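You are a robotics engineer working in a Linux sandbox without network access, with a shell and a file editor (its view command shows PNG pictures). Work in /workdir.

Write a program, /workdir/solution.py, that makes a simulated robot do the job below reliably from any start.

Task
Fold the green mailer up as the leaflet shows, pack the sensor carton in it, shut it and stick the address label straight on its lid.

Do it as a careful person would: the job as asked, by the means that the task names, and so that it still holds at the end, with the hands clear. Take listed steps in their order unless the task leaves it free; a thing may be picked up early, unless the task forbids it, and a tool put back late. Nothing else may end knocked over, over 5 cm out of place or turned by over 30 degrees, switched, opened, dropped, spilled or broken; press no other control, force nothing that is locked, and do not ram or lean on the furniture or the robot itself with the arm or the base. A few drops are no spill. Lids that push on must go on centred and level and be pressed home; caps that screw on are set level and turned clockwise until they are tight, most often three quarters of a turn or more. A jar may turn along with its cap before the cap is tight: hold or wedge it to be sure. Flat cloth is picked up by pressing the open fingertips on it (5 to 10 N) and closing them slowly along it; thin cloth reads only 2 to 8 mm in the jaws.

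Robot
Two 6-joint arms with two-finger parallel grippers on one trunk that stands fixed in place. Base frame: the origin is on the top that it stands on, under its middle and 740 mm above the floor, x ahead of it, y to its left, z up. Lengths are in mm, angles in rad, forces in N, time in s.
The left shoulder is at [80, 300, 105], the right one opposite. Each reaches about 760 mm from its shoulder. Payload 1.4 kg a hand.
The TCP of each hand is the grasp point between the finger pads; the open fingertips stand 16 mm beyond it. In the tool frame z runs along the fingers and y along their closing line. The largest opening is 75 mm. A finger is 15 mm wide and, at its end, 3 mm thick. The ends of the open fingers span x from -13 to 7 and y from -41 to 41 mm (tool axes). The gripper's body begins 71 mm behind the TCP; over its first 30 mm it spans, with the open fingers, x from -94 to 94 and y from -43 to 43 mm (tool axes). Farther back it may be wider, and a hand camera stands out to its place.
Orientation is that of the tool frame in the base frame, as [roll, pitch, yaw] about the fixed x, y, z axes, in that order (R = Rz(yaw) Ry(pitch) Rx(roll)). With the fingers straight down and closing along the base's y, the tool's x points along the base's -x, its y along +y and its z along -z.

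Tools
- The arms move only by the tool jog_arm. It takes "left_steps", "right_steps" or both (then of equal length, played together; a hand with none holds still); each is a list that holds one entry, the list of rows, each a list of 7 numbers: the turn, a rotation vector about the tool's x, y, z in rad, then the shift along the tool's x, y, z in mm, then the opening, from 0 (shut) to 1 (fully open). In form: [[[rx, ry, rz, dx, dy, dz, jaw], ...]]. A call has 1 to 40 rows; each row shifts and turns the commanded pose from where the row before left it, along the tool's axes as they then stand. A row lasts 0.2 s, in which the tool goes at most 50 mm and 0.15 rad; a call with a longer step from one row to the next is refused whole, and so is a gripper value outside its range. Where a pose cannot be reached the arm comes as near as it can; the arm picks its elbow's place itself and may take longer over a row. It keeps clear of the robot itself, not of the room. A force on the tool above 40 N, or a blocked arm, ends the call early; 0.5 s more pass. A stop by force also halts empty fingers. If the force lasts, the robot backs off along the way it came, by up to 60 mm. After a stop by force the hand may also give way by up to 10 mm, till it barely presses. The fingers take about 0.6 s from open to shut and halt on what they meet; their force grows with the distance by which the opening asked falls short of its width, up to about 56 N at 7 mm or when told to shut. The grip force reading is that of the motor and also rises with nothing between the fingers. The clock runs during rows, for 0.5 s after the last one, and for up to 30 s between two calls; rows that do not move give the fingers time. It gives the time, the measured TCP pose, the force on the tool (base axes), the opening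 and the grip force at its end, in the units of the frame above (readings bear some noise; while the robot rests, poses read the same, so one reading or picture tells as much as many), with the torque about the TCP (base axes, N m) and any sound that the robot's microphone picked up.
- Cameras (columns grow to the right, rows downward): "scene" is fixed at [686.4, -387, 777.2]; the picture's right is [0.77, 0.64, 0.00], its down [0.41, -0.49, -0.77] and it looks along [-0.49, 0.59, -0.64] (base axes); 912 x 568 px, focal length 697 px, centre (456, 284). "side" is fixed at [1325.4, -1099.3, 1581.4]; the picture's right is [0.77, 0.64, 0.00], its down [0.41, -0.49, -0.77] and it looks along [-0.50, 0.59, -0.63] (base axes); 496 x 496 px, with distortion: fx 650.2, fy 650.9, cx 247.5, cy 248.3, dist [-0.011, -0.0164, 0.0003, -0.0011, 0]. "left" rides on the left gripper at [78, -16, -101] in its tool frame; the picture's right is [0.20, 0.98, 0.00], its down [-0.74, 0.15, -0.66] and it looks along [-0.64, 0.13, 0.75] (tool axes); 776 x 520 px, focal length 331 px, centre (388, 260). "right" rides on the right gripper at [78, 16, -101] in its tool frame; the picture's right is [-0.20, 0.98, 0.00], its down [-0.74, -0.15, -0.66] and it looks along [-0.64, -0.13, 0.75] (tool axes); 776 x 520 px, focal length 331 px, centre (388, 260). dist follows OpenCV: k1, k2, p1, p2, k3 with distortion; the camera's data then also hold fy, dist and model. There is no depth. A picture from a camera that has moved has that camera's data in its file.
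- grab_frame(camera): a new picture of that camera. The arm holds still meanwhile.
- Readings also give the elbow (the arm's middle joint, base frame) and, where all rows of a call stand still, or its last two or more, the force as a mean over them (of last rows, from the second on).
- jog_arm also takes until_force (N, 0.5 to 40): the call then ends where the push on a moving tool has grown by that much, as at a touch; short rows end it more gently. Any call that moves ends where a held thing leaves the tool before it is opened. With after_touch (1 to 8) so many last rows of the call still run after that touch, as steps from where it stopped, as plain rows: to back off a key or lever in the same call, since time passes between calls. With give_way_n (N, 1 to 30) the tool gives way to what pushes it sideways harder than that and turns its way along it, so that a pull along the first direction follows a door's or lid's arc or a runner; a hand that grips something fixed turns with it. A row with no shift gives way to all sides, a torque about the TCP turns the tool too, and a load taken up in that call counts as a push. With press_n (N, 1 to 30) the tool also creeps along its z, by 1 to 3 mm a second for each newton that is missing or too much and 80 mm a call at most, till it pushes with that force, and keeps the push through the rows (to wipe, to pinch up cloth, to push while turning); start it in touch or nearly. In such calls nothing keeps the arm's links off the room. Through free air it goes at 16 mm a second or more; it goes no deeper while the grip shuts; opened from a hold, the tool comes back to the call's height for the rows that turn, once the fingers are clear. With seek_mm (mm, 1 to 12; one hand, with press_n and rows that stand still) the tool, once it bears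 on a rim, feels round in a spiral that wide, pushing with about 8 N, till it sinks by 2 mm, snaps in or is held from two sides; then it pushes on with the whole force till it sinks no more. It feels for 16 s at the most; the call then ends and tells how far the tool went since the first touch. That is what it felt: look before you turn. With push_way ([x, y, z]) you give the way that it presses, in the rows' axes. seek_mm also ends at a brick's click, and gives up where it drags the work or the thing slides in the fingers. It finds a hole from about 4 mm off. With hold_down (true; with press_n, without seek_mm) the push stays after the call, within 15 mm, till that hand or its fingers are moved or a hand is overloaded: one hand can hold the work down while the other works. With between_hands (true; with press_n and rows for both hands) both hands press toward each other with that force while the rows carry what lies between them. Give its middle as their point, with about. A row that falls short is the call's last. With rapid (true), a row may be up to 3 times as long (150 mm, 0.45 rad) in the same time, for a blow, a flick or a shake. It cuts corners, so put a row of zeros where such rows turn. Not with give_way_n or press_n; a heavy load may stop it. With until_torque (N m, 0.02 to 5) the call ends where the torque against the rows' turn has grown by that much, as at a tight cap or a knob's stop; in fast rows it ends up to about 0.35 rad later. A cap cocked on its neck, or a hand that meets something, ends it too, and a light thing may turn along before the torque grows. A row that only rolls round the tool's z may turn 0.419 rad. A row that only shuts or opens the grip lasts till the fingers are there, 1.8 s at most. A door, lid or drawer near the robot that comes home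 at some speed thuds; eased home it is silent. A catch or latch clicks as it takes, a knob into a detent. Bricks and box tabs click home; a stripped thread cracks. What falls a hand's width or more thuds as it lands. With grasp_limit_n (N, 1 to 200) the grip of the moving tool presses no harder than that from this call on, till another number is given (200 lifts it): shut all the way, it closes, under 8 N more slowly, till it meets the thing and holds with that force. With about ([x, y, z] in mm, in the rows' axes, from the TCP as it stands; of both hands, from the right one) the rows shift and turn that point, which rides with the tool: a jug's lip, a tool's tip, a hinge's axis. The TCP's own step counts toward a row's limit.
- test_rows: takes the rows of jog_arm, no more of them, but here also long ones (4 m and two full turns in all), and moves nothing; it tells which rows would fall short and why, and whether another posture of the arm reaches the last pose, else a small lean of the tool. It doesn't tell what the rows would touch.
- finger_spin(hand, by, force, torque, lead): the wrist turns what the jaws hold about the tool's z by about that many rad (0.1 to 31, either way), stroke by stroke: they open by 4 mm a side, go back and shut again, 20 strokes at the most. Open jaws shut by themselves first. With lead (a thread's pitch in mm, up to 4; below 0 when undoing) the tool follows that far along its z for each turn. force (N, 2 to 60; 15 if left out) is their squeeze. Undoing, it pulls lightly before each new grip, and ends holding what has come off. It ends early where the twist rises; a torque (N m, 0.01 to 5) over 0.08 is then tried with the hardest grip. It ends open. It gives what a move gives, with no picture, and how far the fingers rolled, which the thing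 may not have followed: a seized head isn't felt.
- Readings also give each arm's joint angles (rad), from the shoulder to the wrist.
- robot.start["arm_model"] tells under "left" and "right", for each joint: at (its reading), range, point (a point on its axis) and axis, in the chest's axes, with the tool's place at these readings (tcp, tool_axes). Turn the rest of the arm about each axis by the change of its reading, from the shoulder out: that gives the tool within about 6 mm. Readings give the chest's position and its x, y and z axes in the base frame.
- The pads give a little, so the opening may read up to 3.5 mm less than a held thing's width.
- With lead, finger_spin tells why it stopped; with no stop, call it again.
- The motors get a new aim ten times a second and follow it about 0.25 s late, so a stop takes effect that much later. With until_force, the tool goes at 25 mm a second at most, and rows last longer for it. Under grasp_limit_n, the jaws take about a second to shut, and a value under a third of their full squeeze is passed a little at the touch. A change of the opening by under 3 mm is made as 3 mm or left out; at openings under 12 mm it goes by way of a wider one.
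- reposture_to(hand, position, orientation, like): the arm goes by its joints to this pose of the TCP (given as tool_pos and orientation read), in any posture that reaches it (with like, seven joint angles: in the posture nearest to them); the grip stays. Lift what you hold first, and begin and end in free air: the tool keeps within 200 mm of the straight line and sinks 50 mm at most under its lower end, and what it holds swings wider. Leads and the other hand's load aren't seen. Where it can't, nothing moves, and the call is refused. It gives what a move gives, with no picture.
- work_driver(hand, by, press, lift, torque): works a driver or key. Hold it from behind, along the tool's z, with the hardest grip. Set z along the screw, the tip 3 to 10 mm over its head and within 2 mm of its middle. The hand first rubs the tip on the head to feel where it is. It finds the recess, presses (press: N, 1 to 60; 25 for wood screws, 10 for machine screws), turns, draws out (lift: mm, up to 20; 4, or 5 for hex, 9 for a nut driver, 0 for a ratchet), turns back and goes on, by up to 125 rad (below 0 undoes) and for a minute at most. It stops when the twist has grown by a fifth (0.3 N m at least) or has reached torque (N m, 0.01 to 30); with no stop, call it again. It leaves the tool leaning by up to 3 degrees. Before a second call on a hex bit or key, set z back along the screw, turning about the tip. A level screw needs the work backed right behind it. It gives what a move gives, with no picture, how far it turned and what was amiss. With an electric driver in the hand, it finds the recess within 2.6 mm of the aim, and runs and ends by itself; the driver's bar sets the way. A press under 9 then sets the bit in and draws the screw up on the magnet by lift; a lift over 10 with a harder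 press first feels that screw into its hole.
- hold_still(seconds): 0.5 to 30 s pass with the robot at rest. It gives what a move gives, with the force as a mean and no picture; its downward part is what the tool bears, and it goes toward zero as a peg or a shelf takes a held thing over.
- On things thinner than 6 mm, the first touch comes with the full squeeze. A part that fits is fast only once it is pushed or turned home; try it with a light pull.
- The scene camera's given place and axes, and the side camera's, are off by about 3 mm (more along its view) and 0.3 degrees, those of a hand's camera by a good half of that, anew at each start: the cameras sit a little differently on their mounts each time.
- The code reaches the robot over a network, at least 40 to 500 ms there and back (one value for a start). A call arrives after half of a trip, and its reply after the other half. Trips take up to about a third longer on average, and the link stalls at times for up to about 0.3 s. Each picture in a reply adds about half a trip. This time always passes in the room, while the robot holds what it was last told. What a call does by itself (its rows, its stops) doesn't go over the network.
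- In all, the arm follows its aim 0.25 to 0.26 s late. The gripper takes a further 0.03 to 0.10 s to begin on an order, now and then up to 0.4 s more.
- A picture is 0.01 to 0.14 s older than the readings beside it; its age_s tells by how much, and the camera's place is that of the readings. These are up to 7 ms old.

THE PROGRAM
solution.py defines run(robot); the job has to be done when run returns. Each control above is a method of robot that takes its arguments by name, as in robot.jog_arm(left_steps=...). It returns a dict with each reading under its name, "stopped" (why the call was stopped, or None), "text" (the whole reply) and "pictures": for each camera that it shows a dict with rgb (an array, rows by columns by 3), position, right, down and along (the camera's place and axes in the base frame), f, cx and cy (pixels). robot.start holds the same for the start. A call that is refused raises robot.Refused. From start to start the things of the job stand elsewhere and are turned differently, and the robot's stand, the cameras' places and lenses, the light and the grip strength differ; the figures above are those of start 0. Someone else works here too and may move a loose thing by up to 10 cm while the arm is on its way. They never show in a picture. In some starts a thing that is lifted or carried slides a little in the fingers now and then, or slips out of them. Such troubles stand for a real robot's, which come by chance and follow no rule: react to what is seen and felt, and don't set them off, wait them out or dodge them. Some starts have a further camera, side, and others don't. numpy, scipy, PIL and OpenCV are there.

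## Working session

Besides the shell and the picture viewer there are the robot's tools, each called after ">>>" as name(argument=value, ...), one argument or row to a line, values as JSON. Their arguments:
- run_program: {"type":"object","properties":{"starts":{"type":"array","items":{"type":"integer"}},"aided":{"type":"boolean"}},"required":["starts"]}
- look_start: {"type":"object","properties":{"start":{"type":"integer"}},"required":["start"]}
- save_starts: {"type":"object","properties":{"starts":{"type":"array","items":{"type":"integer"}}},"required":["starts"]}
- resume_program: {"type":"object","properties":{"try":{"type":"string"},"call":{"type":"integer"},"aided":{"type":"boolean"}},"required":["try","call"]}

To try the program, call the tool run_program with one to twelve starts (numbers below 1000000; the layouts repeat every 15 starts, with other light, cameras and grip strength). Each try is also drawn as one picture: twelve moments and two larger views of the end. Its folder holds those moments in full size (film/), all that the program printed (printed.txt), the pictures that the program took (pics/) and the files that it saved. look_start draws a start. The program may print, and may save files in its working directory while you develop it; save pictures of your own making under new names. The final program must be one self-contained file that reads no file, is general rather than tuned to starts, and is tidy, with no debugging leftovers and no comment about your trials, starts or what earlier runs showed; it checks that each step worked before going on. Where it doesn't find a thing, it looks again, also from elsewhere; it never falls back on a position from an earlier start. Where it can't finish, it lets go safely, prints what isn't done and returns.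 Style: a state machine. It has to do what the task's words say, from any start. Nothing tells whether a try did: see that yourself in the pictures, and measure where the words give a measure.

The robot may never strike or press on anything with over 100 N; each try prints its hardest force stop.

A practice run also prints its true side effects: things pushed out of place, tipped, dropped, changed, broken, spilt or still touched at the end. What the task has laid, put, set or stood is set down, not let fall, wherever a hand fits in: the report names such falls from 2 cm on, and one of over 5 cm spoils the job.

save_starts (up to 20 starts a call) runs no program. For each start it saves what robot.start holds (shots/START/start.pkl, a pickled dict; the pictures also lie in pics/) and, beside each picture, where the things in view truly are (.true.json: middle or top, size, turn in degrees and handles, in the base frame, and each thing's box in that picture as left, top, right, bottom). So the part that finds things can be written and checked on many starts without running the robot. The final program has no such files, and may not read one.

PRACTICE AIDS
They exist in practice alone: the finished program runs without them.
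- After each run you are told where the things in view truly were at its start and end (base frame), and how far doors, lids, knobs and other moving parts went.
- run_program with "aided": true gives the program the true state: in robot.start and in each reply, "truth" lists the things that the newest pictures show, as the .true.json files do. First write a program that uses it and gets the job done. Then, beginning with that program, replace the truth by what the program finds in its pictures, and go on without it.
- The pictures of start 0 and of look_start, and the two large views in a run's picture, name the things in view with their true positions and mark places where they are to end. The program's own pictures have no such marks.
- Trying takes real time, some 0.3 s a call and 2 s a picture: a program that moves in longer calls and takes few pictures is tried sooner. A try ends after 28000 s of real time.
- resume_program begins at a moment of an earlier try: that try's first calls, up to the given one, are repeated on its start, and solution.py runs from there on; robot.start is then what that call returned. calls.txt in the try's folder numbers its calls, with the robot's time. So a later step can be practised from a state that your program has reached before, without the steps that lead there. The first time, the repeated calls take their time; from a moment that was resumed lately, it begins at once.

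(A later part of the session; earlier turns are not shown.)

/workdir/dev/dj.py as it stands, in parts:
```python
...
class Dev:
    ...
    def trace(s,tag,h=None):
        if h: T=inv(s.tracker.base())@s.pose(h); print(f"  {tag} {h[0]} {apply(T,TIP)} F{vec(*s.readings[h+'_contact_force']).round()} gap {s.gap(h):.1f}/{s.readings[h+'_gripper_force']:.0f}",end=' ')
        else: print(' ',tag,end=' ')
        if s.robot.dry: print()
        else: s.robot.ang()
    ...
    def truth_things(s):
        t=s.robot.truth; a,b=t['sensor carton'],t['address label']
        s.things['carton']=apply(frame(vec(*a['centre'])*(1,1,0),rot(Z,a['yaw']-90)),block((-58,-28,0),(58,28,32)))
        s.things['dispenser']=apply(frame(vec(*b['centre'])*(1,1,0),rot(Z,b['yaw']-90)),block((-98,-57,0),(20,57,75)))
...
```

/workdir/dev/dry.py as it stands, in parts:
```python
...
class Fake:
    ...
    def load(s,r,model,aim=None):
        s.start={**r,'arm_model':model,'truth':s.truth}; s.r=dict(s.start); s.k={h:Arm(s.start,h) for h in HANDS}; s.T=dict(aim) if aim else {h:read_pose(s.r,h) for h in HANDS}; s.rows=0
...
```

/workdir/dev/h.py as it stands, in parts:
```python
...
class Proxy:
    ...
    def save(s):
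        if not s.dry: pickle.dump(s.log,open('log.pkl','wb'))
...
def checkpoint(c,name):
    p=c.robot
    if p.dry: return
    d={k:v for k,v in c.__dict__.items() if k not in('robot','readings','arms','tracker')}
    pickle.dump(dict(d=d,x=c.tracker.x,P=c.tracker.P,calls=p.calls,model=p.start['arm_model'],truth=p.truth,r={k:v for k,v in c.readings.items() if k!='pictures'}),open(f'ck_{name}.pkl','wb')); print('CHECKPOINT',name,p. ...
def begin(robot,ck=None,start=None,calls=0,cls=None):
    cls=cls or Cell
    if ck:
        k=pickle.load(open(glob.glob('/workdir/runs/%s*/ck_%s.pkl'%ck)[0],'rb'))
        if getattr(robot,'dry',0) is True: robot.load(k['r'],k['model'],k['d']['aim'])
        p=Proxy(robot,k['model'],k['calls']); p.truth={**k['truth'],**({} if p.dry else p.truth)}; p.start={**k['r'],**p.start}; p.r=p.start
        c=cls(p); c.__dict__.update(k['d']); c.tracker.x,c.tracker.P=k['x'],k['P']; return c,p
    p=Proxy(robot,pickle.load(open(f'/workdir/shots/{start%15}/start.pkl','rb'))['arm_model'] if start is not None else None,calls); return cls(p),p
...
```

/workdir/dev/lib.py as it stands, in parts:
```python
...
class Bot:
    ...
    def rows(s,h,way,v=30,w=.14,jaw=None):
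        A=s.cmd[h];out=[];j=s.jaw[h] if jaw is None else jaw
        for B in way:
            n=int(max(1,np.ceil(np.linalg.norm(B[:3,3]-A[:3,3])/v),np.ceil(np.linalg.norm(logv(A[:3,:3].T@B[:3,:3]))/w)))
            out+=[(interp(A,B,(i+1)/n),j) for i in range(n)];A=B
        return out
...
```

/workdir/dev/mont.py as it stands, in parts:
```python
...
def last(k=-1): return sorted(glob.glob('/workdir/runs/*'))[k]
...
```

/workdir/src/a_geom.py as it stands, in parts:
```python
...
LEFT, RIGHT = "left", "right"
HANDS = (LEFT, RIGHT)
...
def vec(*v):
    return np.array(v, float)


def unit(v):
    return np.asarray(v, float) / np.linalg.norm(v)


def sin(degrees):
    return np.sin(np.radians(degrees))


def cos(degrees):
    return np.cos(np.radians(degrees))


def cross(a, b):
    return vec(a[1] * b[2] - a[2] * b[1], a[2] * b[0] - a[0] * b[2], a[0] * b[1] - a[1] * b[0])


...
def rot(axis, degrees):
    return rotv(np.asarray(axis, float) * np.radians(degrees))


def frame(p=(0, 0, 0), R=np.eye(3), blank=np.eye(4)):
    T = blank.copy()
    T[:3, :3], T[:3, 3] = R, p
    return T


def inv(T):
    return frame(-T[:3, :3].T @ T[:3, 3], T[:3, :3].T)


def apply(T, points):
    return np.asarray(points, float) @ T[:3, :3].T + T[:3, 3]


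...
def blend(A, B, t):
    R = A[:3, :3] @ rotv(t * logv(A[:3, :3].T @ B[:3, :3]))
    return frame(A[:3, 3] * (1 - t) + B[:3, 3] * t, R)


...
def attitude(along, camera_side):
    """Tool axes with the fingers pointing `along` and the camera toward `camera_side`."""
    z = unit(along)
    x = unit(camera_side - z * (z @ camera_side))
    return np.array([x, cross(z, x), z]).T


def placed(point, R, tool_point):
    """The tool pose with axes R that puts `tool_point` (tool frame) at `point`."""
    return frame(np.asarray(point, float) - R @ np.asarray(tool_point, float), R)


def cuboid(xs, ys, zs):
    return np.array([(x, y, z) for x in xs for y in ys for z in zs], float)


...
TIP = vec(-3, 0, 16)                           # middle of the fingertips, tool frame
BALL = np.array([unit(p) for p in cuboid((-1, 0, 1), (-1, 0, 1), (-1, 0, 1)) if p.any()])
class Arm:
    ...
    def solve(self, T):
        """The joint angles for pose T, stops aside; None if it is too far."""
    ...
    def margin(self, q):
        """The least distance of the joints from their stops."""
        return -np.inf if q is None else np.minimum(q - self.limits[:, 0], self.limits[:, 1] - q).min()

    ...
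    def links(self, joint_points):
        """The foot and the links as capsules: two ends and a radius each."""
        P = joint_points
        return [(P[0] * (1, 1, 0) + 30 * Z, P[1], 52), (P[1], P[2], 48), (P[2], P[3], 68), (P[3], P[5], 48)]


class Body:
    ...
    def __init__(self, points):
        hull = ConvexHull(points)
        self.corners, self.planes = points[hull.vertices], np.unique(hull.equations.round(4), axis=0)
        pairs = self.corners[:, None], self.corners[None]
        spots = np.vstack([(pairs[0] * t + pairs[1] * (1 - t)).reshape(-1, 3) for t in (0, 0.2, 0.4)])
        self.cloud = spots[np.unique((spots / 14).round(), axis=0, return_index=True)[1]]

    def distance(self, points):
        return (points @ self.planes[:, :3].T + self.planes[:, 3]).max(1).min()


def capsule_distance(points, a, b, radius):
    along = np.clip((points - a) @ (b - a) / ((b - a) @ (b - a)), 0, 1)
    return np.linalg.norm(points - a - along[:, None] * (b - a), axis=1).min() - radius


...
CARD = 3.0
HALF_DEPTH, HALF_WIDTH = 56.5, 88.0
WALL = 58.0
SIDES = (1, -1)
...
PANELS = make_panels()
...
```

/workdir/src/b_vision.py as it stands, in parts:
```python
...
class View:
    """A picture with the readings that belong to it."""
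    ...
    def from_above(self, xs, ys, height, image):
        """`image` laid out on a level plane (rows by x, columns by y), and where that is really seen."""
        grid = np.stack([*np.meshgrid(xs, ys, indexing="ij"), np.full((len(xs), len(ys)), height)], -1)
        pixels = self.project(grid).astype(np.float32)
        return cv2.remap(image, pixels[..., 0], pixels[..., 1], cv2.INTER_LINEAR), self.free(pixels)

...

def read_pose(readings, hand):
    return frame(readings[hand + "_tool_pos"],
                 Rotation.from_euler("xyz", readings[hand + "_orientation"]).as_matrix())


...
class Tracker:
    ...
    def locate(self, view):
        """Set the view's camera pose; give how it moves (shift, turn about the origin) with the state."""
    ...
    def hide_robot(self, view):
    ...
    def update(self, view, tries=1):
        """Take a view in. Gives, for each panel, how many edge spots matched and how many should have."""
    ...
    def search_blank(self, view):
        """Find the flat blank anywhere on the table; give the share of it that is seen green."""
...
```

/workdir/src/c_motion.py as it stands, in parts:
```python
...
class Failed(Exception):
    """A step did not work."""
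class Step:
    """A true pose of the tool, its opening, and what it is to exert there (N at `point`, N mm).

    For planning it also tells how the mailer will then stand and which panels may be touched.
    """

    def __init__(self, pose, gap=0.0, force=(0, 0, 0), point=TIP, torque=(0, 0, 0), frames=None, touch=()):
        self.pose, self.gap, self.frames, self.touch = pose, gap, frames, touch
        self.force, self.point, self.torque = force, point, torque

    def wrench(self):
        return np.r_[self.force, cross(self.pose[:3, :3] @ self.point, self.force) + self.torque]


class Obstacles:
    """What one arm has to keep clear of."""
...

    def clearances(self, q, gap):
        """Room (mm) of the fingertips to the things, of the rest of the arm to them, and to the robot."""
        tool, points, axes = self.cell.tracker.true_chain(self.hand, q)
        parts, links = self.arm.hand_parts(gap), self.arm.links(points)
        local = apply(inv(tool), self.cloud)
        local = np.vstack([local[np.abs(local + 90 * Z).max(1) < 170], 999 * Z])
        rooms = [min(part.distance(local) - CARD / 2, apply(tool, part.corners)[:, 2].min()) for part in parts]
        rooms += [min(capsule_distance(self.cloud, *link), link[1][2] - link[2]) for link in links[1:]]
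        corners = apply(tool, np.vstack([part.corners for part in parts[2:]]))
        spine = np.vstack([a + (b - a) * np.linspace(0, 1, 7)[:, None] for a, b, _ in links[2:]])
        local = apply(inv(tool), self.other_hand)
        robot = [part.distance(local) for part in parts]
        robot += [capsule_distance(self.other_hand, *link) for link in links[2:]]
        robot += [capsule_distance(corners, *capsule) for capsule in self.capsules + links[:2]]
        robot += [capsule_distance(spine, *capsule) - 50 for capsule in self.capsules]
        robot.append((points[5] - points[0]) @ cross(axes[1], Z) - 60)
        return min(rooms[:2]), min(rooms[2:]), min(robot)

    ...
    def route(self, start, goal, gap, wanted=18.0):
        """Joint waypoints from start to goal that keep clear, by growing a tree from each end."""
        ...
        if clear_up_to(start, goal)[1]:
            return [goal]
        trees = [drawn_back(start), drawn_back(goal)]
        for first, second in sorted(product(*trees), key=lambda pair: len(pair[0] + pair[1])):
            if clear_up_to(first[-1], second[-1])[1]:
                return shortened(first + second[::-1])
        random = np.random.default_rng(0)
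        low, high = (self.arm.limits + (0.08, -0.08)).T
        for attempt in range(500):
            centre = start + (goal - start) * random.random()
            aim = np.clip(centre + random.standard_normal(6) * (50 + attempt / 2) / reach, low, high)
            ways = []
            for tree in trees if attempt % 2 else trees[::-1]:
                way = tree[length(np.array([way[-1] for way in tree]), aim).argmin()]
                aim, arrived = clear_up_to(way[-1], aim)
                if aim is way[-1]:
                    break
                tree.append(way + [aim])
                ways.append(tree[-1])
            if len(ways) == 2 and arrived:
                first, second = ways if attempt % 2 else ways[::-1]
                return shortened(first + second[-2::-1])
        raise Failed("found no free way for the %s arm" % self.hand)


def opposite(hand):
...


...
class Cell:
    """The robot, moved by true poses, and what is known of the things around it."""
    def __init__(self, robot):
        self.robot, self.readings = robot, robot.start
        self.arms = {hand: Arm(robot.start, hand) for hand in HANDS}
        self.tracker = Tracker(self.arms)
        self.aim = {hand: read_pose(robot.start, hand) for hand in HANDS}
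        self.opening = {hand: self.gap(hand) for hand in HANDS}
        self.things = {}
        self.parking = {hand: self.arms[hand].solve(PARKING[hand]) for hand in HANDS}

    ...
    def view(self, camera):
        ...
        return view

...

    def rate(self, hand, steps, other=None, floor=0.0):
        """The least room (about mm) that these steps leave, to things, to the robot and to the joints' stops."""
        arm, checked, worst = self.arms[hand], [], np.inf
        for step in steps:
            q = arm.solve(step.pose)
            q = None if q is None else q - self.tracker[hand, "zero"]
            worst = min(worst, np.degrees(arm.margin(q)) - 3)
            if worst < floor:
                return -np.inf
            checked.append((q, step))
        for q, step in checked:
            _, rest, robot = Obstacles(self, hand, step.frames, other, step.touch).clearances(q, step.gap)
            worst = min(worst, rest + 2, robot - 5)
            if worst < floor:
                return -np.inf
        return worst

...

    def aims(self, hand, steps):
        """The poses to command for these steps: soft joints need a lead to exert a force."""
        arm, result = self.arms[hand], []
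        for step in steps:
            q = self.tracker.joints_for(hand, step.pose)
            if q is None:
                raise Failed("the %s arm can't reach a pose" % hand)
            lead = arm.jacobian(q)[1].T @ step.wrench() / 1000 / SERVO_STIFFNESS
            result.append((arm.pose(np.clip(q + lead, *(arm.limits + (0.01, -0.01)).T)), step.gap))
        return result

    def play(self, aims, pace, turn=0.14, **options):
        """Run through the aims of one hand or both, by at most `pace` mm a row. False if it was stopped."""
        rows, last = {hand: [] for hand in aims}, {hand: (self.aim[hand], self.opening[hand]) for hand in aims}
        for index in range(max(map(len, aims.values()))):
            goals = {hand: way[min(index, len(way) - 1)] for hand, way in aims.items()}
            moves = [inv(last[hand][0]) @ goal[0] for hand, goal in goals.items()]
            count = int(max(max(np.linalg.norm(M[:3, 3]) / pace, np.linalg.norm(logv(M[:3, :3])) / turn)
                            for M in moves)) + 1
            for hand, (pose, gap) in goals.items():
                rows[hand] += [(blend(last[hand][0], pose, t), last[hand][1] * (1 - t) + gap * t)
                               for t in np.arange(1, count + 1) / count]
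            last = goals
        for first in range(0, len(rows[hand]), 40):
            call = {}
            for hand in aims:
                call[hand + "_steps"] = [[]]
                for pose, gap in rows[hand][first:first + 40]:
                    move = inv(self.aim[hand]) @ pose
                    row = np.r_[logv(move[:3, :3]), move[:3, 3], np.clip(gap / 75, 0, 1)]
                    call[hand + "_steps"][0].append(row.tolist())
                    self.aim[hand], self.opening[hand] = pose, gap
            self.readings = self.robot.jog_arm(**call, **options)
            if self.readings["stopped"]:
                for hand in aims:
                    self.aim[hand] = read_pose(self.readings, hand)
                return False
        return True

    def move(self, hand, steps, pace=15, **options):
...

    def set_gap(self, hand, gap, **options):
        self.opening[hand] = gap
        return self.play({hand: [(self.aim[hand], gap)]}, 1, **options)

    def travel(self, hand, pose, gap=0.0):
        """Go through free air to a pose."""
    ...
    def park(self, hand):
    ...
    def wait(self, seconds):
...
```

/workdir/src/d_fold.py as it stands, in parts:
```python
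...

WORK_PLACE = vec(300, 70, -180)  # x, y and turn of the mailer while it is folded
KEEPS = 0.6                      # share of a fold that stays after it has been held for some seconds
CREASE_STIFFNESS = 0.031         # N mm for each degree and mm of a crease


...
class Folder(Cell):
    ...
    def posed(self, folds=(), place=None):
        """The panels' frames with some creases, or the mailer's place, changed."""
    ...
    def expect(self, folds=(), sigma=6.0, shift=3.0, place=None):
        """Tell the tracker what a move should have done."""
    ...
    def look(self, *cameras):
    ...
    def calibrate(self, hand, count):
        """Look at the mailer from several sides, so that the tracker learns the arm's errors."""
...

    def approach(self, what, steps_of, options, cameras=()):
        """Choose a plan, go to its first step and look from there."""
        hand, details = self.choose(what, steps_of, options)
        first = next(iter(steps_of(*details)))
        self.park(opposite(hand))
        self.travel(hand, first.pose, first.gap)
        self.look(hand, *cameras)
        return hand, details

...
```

View /workdir/v/m.png

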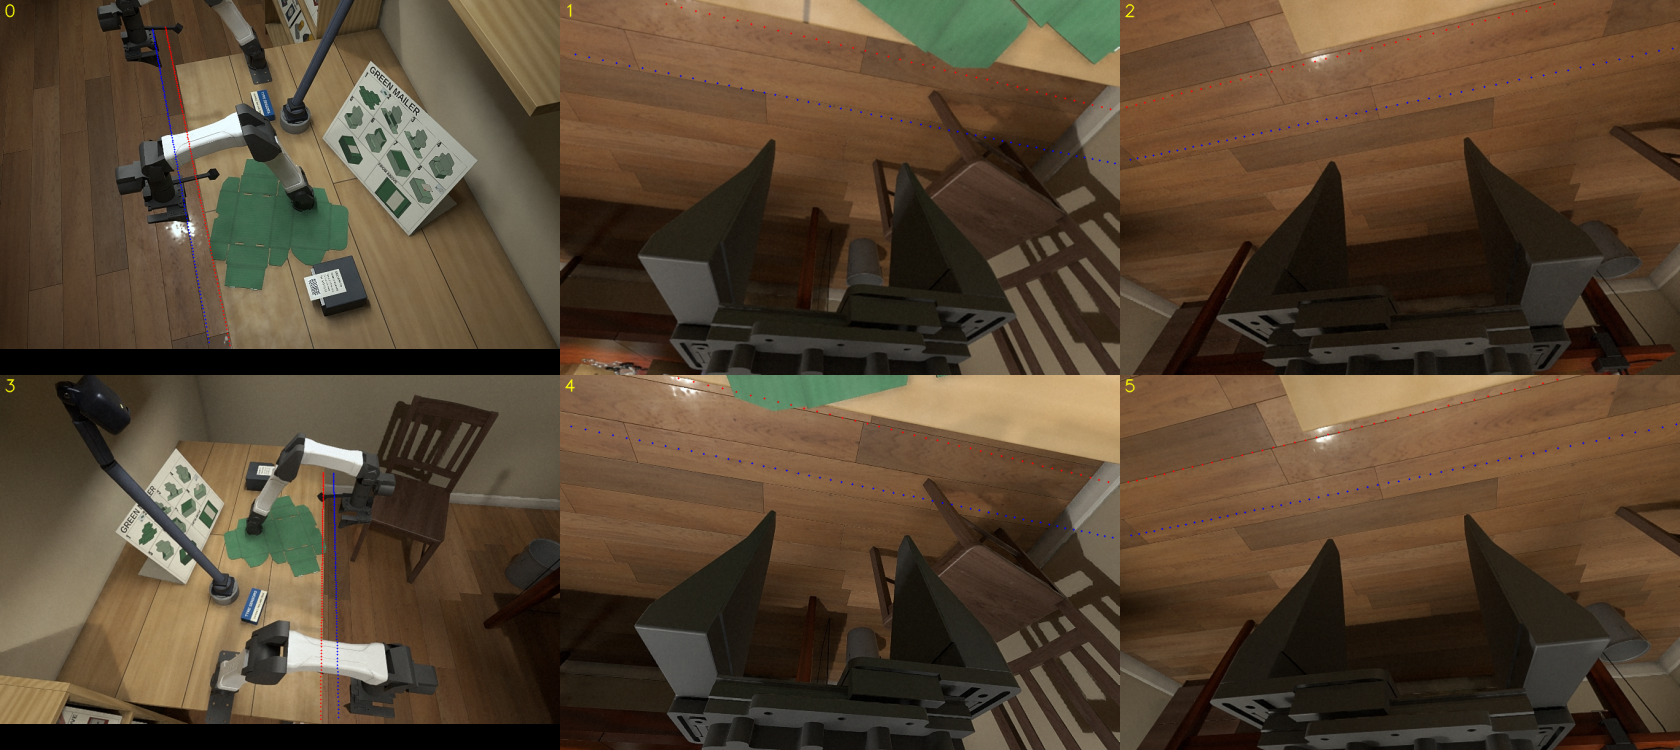

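```bash
cd /workdir; python3 - <<'E'
s=open('src/a_geom.py').read()
s=s.replace('''def placed(point, R, tool_point):''','''def aimed(heading, pitch, roll):
    """Tool axes with the fingers toward `heading`, `pitch` under the level; the camera is on top at roll 0."""
    return rot(Z, heading) @ rot(Y, 90 + pitch) @ rot(Z, 180 + roll)


def placed(point, R, tool_point):''')
s=s.replace("self.cloud = spots[np.unique((spots / 14).round(), axis=0, return_index=True)[1]]","self.cloud = np.vstack([self.corners, spots[np.unique((spots / 16).round(), axis=0, return_index=True)[1]]])")
open('src/a_geom.py','w').write(s)

s=open('src/b_vision.py').read()
s=s.replace('''def read_pose(readings, hand):''','''def find_table_edge(view):
    """How far ahead the table ends: the strongest change of colour along a line across the robot's front."""
    xs, ys = np.arange(250, 600, 2.0), np.arange(-450, 650, 5.0)
    colours, seen = view.from_above(xs, ys, 0, np.log(view.smooth + 15))
    seen &= view.from_above(xs, ys, 0, view.green)[0] < 0.04
    scores = np.zeros(len(xs))
    for i in range(10, len(xs) - 10):
        usable = seen[i - 10:i + 11].all(0)
        if usable.sum() > 25:
            scores[i] = min(np.linalg.norm(np.median(colours[i - k, usable] - colours[i + k, usable], 0))
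                            for k in (2, 5, 10))
    return xs[np.flatnonzero(scores > 0.6 * scores.max())[0]] + 2, scores.max()


def read_pose(readings, hand):''')
open('src/b_vision.py','w').write(s)

s=open('src/c_motion.py').read()
s=s.replace('''        rooms = [min(part.distance(local) - CARD / 2, apply(tool, part.corners)[:, 2].min()) for part in parts]
        rooms += [min(capsule_distance(self.cloud, *link), link[1][2] - link[2]) for link in links[1:]]
''','''        rooms = [min(part.distance(local) - CARD / 2, self.over_table(apply(tool, part.cloud))) for part in parts]
        rooms += [min(capsule_distance(self.cloud, *link), self.over_table(link[1]) - link[2]) for link in links[1:]]
''')
s=s.replace('''    def clearances(self, q, gap):''','''    def over_table(self, points):
        return np.maximum(points[..., 2], points[..., 0] - self.cell.table_edge - 5).min()

    def clearances(self, q, gap):''')
s=s.replace("        self.things = {}\n","        self.things, self.table_edge = {}, np.inf\n")
s=s.replace('''        raise Failed("found no free way for the %s arm" % self.hand)
''','''        if wanted > 5:
            return self.route(start, goal, gap, wanted / 2.2)
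        raise Failed("found no free way for the %s arm" % self.hand)
''').replace("for attempt in range(500):","for attempt in range(250):").replace("(50 + attempt / 2)","(50 + attempt)")
s=s.replace('''                rows[hand] += [(blend(last[hand][0], pose, t), last[hand][1] * (1 - t) + gap * t)
                               for t in np.arange(1, count + 1) / count]''','''                before = last[hand][1] if min(last[hand][1], gap) > 12 else gap
                rows[hand] += [(blend(last[hand][0], pose, t), before * (1 - t) + gap * t)
                               for t in np.arange(1, count + 1) / count]''')
a=s.index("    def rate("); b=s.index("    def aims(")
s=s[:a]+'''    def planned_joints(self, hand, step):
        q = self.arms[hand].solve(step.pose)
        return None if q is None else q - self.tracker[hand, "zero"]

    def rate(self, hand, steps, floor=0.0):
        """The least room (about mm) that these steps leave, to things, to the robot and to the joints' stops."""
        checked, worst = [], np.inf
        for step in steps:
            q = self.planned_joints(hand, step)
            worst = min(worst, np.degrees(self.arms[hand].margin(q)) - 3)
            if worst < floor:
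                return -np.inf
            checked.append((q, step))
        for q, step in checked[::-2] + checked[-2::-2]:
            tips, rest, robot = Obstacles(self, hand, step.frames, step.other, step.touch).clearances(q, step.gap)
            worst = min(worst, rest + 2, robot - 5)
            if worst < floor:
                return -np.inf
        return worst

    def ranked(self, steps_of, options, count=1, ample=14.0):
        """The best few of options (bonus, hand, details), by the room that `steps_of(*details)` leave plus bonus."""
        found = []
        for bonus, hand, details in sorted(options, key=lambda option: -option[0]):
            bar = found[-1][0] if len(found) == count else -np.inf
            if ample + bonus > bar:
                score = bonus + min(ample, self.rate(hand, steps_of(*details), max(0.0, bar - bonus)))
                if score > bar:
                    found = sorted(found + [(score, hand, details)], key=lambda plan: -plan[0])[:count]
        return found

    def choose(self, what, steps_of, options):
        for _, hand, details in self.ranked(steps_of, options):
            return hand, details
        raise Failed("found no room to " + what)

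'''+s[b:]
s=s.replace('''    For planning it also tells how the mailer will then stand and which panels may be touched.
    """

    def __init__(self, pose, gap=0.0, force=(0, 0, 0), point=TIP, torque=(0, 0, 0), frames=None, touch=()):
        self.pose, self.gap, self.frames, self.touch = pose, gap, frames, touch''','''    For planning it also tells how the mailer and the other arm will then stand and which panels may be touched.
    """

    def __init__(self, pose, gap=0.0, force=(0, 0, 0), point=TIP, torque=(0, 0, 0), frames=None, touch=(), other=None):
        self.pose, self.gap, self.frames, self.touch, self.other = pose, gap, frames, touch, other''')
s=s.replace('''    def set_gap(self''','''    def trim(self, hand, step, axes=np.eye(3), times=2):
        """Correct the command by what the fingertips still miss of a step, along the given axes."""
        for _ in range(times):
            miss = axes.T @ axes @ (apply(step.pose, TIP) - apply(self.pose(hand), TIP))
            if np.linalg.norm(miss) < 1.2:
                break
            miss *= min(1, 15 / np.linalg.norm(miss))
            self.play({hand: [(frame(miss) @ self.aim[hand], self.opening[hand])]}, 10)

    def set_gap(self''')
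open('src/c_motion.py','w').write(s)

s=open('src/d_fold.py').read()
a=s.index("    def approach(");
s=s[:a]+'''    def arrive(self, hand, steps):
        first = next(iter(steps))
        self.travel(hand, first.pose, first.gap)
        self.look(hand)

    def approach(self, what, steps_of, options):
        """Choose a plan for one hand, go to its first step and look from there."""
        hand, details = self.choose(what, steps_of, options)
        self.park(opposite(hand))
        self.arrive(hand, steps_of(*details))
        self.trace("%s %s" % (what, details), hand)
        return hand, details

    # While one hand works, the other presses the mailer's base onto the table.

    def press_steps(self, spot, heading, pitch, roll, force=18):
        base = self.tracker.base()
        R, point = base[:3, :3] @ aimed(heading, pitch, roll), apply(base, (*spot, CARD + 3 * cos(pitch)))
        return [Step(placed(point + 20 * Z - R[:, 2] * 25, R, TIP)), Step(placed(point + 3 * Z, R, TIP)),
                Step(placed(point, R, TIP), force=-force * Z)]

    def plan_held(self, what, steps_of, options, spots):
        """Choose a plan for one hand together with a way for the other to hold the mailer down."""
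        best = (-np.inf,)
        for score, hand, details in self.ranked(steps_of, options, 4):
            work = [(step.frames, (self.planned_joints(hand, step), step.gap)) for step in steps_of(*details)]
            away = 90 if hand == RIGHT else -90

            def holding(*hold):
                above, _, down = self.press_steps(*hold)
                return [above] + [Step(down.pose, frames=frames, other=other, touch=["base"]) for frames, other in work]

            holds = [(pitch / 8 - np.hypot(*spot) / 10, opposite(hand), (spot, away + turn * away / 90, pitch, roll))
                     for spot, turn, pitch, roll in product(spots(-away / 90), (0, 30, 60), (40, 52, 65), (0, 90, -90))]
            for room, _, hold in self.ranked(holding, holds):
                best = max(best, (score + room, hand, details, hold), key=lambda plan: plan[0])
            if best[0] > score + 14:
                break
        if len(best) == 1:
            raise Failed("found no room to " + what)
        return best[1:]

    def approach_held(self, what, steps_of, options, spots):
        hand, details, hold = self.plan_held(what, steps_of, options, spots)
        holder = opposite(hand)
        self.park(hand)
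        self.arrive(holder, self.press_steps(*hold))
        self.move(holder, self.press_steps(*hold), 10)
        self.trace("hold %s" % (hold,), holder)
        self.expect(shift=2)
        self.arrive(hand, steps_of(*details))
        self.trace("%s %s" % (what, details), hand)
        return hand, details

    def unpress(self, hand):
        pose = self.pose(hand)
        self.move(hand, [Step(pose), Step(frame(20 * Z - pose[:3, 2] * 25) @ pose)], 12)

    def slide(self, shift):
        """Draw the flat blank along the table under a fingertip."""
        def steps_of(*hold):
            above, near, down = self.press_steps((0, 0), *hold, 6)
            pull = 3.8 * unit(shift) - 6 * Z
            return [above, near, down, Step(down.pose, force=pull), Step(frame(shift) @ down.pose, force=pull)]

        options = [(pitch / 10, hand, (heading, pitch, roll))
                   for hand, heading, pitch, roll in product(HANDS, (0, 90, -90), (90, 70, 50), (0, 180))]
        hand, details = self.approach("slide the blank", steps_of, options)
        self.move(hand, steps_of(*details), 10)
        self.trace("slid", hand)
        moved = apply(self.pose(hand), TIP) - self.tracker.base()[:3, 3]
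        self.unpress(hand)
        self.expect(shift=5 + 0.4 * np.linalg.norm(shift), place=self.tracker["base"] + 0.8 * moved * (1, 1, 0))
        self.look("scene", hand)

    # The front wall is first lifted where it juts over the table's edge: one fingertip presses behind
    # its crease, the other takes its cut edge, and the hand swings about the first.

    def pinch_steps(self, across, swing, flip):
        panel, frames = PANELS["front"], self.posed()
        outward, axis = (frames["base"][:3, :3] @ v for v in (panel.outward, panel.axis))
        R = attitude(-Z, flip * axis)
        side = np.sign(R[:, 1] @ outward)
        edge = apply(frames["front"], (HALF_DEPTH + WALL, across, CARD / 2))
        behind = min(22.0, 68 - WALL * cos(self.tracker.angle("front")))
        press = apply(frames["base"], (HALF_DEPTH - behind, across, CARD))
        dip = min(0.0, edge[2] - 13.5)

        def step(height, gap, force, turned):
            inner = TIP - side * (gap / 2 + 1.5) * Y
            pose = placed(press - outward * 1.5 + height * Z, rot(axis, turned) @ R, inner)
            return Step(pose, gap, -force * Z, inner, axis * 3 * (turned - dip), frames, ["front"])

        return [step(40 + edge[2], 75, 0, dip), step(5, 75, 0, dip), step(0, 75, 18, dip)] + [
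            step(0, 67 - 12 * t * t, 18 + 4 * t, dip + (swing - dip) * t) for t in np.linspace(0, 1, 8)] + [
            step(45, 75, 0, swing)]

    def overhang(self, across):
        return apply(self.tracker.base(), (HALF_DEPTH + WALL, across, 0))[0] - self.table_edge

    def pinch_up(self, places):
        options = [(swing / 2, hand, (across, swing, flip))
                   for swing, hand, across, flip in product((45, 38, 31, 24), HANDS, places, SIDES)]
        hand, details = self.approach("lift the front wall", self.pinch_steps, options)
        steps = self.pinch_steps(*details)
        for step in steps[3:-1]:
            step.gap = 0
        self.move(hand, steps[:2], 20)
        self.trim(hand, steps[1], np.eye(3)[:2], 1)
        self.move(hand, steps[2:3], 6)
        self.trace("pressed", hand)
        self.move(hand, steps[3:4] * 3, 20, grasp_limit_n=9)
        self.trace("pinched", hand)
        self.move(hand, steps[4:-1], 10, turn=0.06)
        self.trace("swung", hand)
        self.wait(4)
        self.move(hand, [Step(steps[-2].pose, 75)], 20, grasp_limit_n=200)
        self.move(hand, steps[-1:], 20)
        rest = self.tracker.angle("front")
        self.expect({"front": max(rest, 0.5 * rest + 0.8 * details[1])}, 10, 6)
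        self.look("scene", hand)

    # A raised panel is gripped by its faces; the fingers may come steeper than it stands.

    def grip_step(self, name, grip, frames, gap=0.0, back=0.0, **load):
        spot, lean, flip = grip
        panel = PANELS[name]
        along, closing = panel.axis * sin(lean) - panel.outward * cos(lean), flip * Z
        R = np.array([cross(closing, along), closing, along]).T
        pose = frames[name] @ placed(vec(*spot, CARD / 2) + panel.outward * back, R, TIP)
        return Step(pose, gap, frames=frames, touch=[name], **load)

    def grip_depth(self, name, grip):
        return PANELS[name].length - PANELS[name].outward @ (vec(*grip[0], 0) - PANELS[name].crease)

    def scoop_steps(self, name, grip, steep):
        """From clear of the panel's edge to open fingers that have bent it up toward the angle `steep`."""
        rest, depth = self.tracker.angle(name), self.grip_depth(name, grip)
        edge = vec(*grip[0], 0) + PANELS[name].outward * depth
        final = self.posed({name: steep})
        for angle, slack, back in [(rest, 14, depth + 12), (rest, 14, 0)] + [
                (rest + (steep - rest) * t, 6 + 4 * t, 0) for t in (0.25, 0.5, 0.75, 1)]:
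            frames = self.posed({name: angle})
            gap = max(13.0, depth * np.tan(np.radians(steep - angle)) + CARD / cos(steep - angle) + slack)
            step = self.grip_step(name, grip, final, gap, back)
            shift = apply(frames[name], edge) - apply(final[name], edge)
            step.pose[:3, 3] += shift + final[name][:3, 2] * (gap - CARD - slack) / 2
            step.frames = frames
            yield step

    def scoop(self, hand, name, grip, steep):
        steps = list(self.scoop_steps(name, grip, steep))
        self.move(hand, steps[:2], 12)
        self.trace("around", hand)
        if steep - self.tracker.angle(name) > 5:
            self.move(hand, steps[2:], 5)
        self.set_gap(hand, 0)
        self.trace("gripped", hand)
        if not 1 < self.gap(hand) < 6:
            self.move(hand, steps[1::-1], 12)
            self.expect({name: self.tracker.angle(name)}, 10, 12)
            raise Failed("the fingers missed a panel")
        self.expect({name: steep}, 3, 4)

    def let_go(self, hand, name, grip):
        """Open the grip on a panel that stands about where it rests, and draw off."""
        frames = self.posed()
        self.move(hand, [self.grip_step(name, grip, frames, 26)] * 2
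                  + [self.grip_step(name, grip, frames, 26, self.grip_depth(name, grip) + 16)])

    def drag_way(self, goal):
        """Places that lead the mailer to the goal, turning it clockwise, clear of the other things."""
        start = self.tracker["base"].copy()
        outline = apply(inv(self.tracker.base()), np.vstack([apply(T, PANELS[name].cloud[::4])
                                                             for name, T in self.posed({"front": 90}).items()]))
        things = cKDTree(np.vstack([*self.things.values(), BALL * 55])[:, :2])
        turn = goal[2] - start[2]
        count = int(max(abs(turn) / 14, np.linalg.norm(goal[:2] - start[:2]) / 30)) + 1
        way = [start]
        for left in range(count, 0, -1):
            plain = way[-1] + (goal - way[-1]) / left
            turned = (outline @ rot(Z, plain[2]).T)[:, :2]

            def cost(place):
                room = things.query(turned + place[:2], distance_upper_bound=60)[0].min()
                return (np.linalg.norm(place - plain) + 4 * max(0, 30 - room)
                        + 4 * max(0, place[0] + turned[:, 0].mean() - self.table_edge + 35))

            way.append(min(plain + cuboid(range(-30, 31, 10), range(-30, 31, 10), [0]), key=cost)
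                       if left > 1 else goal)
        return way

    def front_grips(self, depth):
        return [((HALF_DEPTH + WALL - depth, v), lean, flip)
                for v, lean, flip in product((0, -55, 55), range(-40, 41, 10), SIDES)]

    def drag(self, goal):
        """Grip the front wall and take the mailer toward the goal, as far as one grip allows."""
        way, rest = self.drag_way(goal), self.tracker.angle("front")
        upright = max(rest, 88)
        stages = [self.posed({"front": upright}, place) for place in way]
        settled = max(rest, 0.52 * upright)

        def leaving(grip, end):
            for back in (0, 0, 38):
                step = self.grip_step("front", grip, stages[end], 24 + 0.6 * (upright - settled), back)
                step.pose[:3, 3] -= stages[end]["front"][:3, 2] * (step.gap - 20) / 2
                yield step

        def steps_of(grip, steep, end):
            yield from islice(self.scoop_steps("front", grip, steep), 2)
            yield from leaving(grip, end)
            yield from (self.grip_step("front", grip, frames) for frames in stages[end::-2])

        options = [(3 * end - extra / 8, hand, (grip, rest + extra, end)) for end, extra, hand, grip
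                   in product(range(len(way) - 1, 0, -2), (0, 20, 34, 47), HANDS, self.front_grips(22))
                   if rest + extra <= max(rest, 85)]
        hand, (grip, steep, end) = self.approach("drag the mailer", steps_of, options)
        self.scoop(hand, "front", grip, steep)
        raising = [self.posed({"front": angle}) for angle in np.linspace(steep, upright, 4)[1:]]
        self.move(hand, [self.grip_step("front", grip, frames, force=-Z) for frames in raising + stages[1:end + 1]], 16)
        self.trace("dragged %d of %d" % (end, len(way) - 1), hand)
        self.move(hand, list(leaving(grip, end)))
        self.expect({"front": settled}, 6, 8, way[end])
        self.look("scene", hand)

    def fold_front(self, top):
        rest = self.tracker.angle("front")
        settled = max(rest, KEEPS * top)

        def sweep(grip, angles):
            return [self.grip_step("front", grip, self.posed({"front": angle}), force=-4 * Z) for angle in angles]

        def steps_of(grip, steep):
            yield from islice(self.scoop_steps("front", grip, steep), 2)
            yield from sweep(grip, (100, top))

        options = [(-extra / 8, hand, (grip, rest + extra))
                   for extra, hand, grip in product((0, 12, 24), HANDS, self.front_grips(28))]
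        hand, (grip, steep) = self.approach("fold the front wall", steps_of, options)
        self.scoop(hand, "front", grip, steep)
        self.move(hand, sweep(grip, np.linspace(steep, top, 8)[1:]))
        self.trace("over", hand)
        self.wait(9)
        self.move(hand, sweep(grip, np.linspace(top, settled, 6)[1:]))
        self.expect({"front": settled}, 4, 6)
        self.let_go(hand, "front", grip)
        self.look("scene", hand)
'''
s=s.replace('''WORK_PLACE = vec(300, 70, -180)  # x, y and turn of the mailer while it is folded
''','').replace("CREASE_STIFFNESS = 0.031         # N mm for each degree and mm of a crease\n","")
open('src/d_fold.py','w').write(s)
E
cat > dev/exp.py <<'E'
from dj import *
from d_fold import *
def run(robot):
    c,p=begin(robot,cls=J)
    try: go(c,p)
    finally: p.save()
def go(c,p):
    t=c.tracker; c.truth_things()
    v=View('scene',p.start['pictures']['scene'],p.start); t.search_blank(v); t.update(v,3); c.table_edge=find_table_edge(v)[0]
    c.verbose=False; c.calibrate(LEFT,4); c.park(LEFT); c.calibrate(RIGHT,3); c.park(RIGHT); c.look('scene'); c.verbose=True
    if not p.dry: v=c.view('scene'); t.hide_robot(v); c.table_edge=find_table_edge(v)[0]
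    print('edge',c.table_edge); checkpoint(c,'cal')
    for i in range(6):
        if t.angle('front')>28: break
        places=[a for a in (0,-30,30,-60,60) if 16<c.overhang(a)<46]
        if places or t.angle('front')>10: c.pinch_up(places or (0,-55,55))
        else: c.slide(X*(30-c.overhang(0)))
        c.trace('done')
    checkpoint(c,'lift')
    W=vec(c.table_edge-95,70,-180)
    for i in range(4):
        d=t['base']-W
        if np.abs(d*(1,1,2)).max()<14: break
        c.drag(W); c.trace('after drag')
    checkpoint(c,'drag')
    c.fold_front(142); c.trace('front'); checkpoint(c,'front')
E
cd dev; cat > t10.py <<'E'
from h import *
for n in range(15):
    st=pickle.load(open(f'/workdir/shots/{n}/start.pkl','rb')); c=Cell(type('R',(),{'start':st}))
    v=View('scene',st['pictures']['scene'],st); c.tracker.locate(v); c.tracker.hide_robot(v); print(n,np.round(find_table_edge(v),2).tolist(),end='; ')
E
python3 t10.py; for s in s1 s2 s11 s14; do python3 dry.py $s 2>&1| grep -v "pressed\|pinched\|swung\|around\|gripped\|done" | cut -c1-110 | tail -12; done
```

```text
0 [402.0, 1.62]; 1 [392.0, 0.47]; 2 [344.0, 0.45]; 3 [400.0, 1.5]; 4 [404.0, 0.22]; 5 [404.0, 1.12]; 6 [404.0, 1.63]; 7 [404.0, 1.15]; 8 [396.0, 1.63]; 9 [404.0, 1.59]; 10 [402.0, 1.41]; 11 [354.0, 0.98]; 12 [404.0, 1.67]; 13 [402.0, 0.8]; 14 [400.0, 1.43]; edge 392.0
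  slide the blank (90, 70, 0) l [-0.  -8.5 47.5] F[0. 0. 0.] gap 2.4/0 
  slid l [136.3 -46.3  -8.1] F[0. 0. 0.] gap 2.4/0 
  lift the front wall (0, 45, -1) l [83.1  0.  36.4] F[0. 0. 0.] gap 75.0/0 
  drag the mailer (((92.5, 55), -10, 1), np.float64(82.99274746971042), 14) l [91.8 55.  48. ] F[0. 0. 0.] gap
  dragged 14 of 14 l [-114.8 -190.4   35.4] F[0. 0. 0.] gap 2.4/0 
  after drag 
  fold the front wall (((86.5, 55), -30, 1), np.float64(45.760000000000005)) l [105.4  54.9  51.6] F[0. 0. 0.]
  over l [26.7 51.5  3.7] F[0. 0. 0.] gap 2.4/0 
  front 
dry ok, robot s 92.80000000000001 cpu 7.9
edge 344.0
  slide the blank (90, 90, 180) l [-0.  -0.1 48. ] F[-1.  0. -1.] gap 2.4/0 
  slid l [74.3 35.3  0.1] F[-1.  0. -1.] gap 2.4/0 
  lift the front wall (0, 31, 1) l [83.1 -0.1 36.4] F[-1.  0. -1.] gap 75.0/0 
  lift the front wall (0, 31, 1) l [78.6 -0.1 68.8] F[-1.  0. -1.] gap 75.0/0 
  drag the mailer (((92.5, 0), -30, 1), np.float64(84.2025092237277), 12) l [90.8 -0.1 48.7] F[-1.  0. -1.] ga
  dragged 12 of 12 l [   6.2 -259.5   34.7] F[-1.  0. -1.] gap 2.4/0 
  after drag 
  fold the front wall (((86.5, 55), -30, 1), np.float64(57.760000000000005)) l [100.7  54.9  54.5] F[-1.  0. -
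  over l [26.9 51.2  5.1] F[-1.  0. -1.] gap 2.4/0 
  front 
dry ok, robot s 107.0 cpu 7.8
edge 354.0
  slide the blank (90, 90, 0) l [-0.1 -0.  48. ] F[-0.  0.  0.] gap 2.4/0 
  slid l [ 75.3 -34.5  -0.1] F[-0.  0.  0.] gap 2.4/0 
  lift the front wall (0, 31, -1) l [83.1 -0.  36.4] F[-0.  0.  0.] gap 75.0/0 
  lift the front wall (0, 31, -1) l [78.5 -0.  68.8] F[-0.  0.  0.] gap 75.0/0 
  drag the mailer (((92.5, 0), 0, 1), np.float64(84.20169477870219), 15) l [90.8 -0.1 48.7] F[-0.  0.  0.] gap
  dragged 15 of 15 l [-162.5 -187.1   36. ] F[-0.  0.  0.] gap 2.4/0 
  after drag 
  fold the front wall (((86.5, 55), -30, 1), np.float64(57.760000000000005)) l [100.7  54.9  54.5] F[-0.  0.  
  over l [26.9 51.3  4.7] F[-0.  0.  0.] gap 2.4/0 
  front 
dry ok, robot s 115.0 cpu 8.0
edge 402.0
  slide the blank (0, 90, 180) l [-0.1 -0.1 48. ] F[ 0. -1.  0.] gap 2.4/0 
  slid l [104.2  59.6  -4.4] F[ 0. -1.  0.] gap 2.4/0 
  lift the front wall (-30, 45, -1) l [ 83.1 -30.1  36.4] F[ 0. -1.  0.] gap 75.0/0 
  drag the mailer (((92.5, 55), -30, 1), np.float64(82.9906544939416), 11) l [91.8 54.9 48. ] F[ 0. -1.  0.] g
  dragged 11 of 11 l [  21.7 -206.5   34.2] F[ 0. -1.  0.] gap 2.4/0 
  after drag 
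  fold the front wall (((86.5, 0), -40, 1), np.float64(69.76)) l [94.9 -0.  55.9] F[ 0. -1.  0.] gap 29.8/0 
  over l [27.6 -4.4  4.5] F[ 0. -1.  0.] gap 2.4/0 
  front 
dry ok, robot s 105.2 cpu 7.3
```

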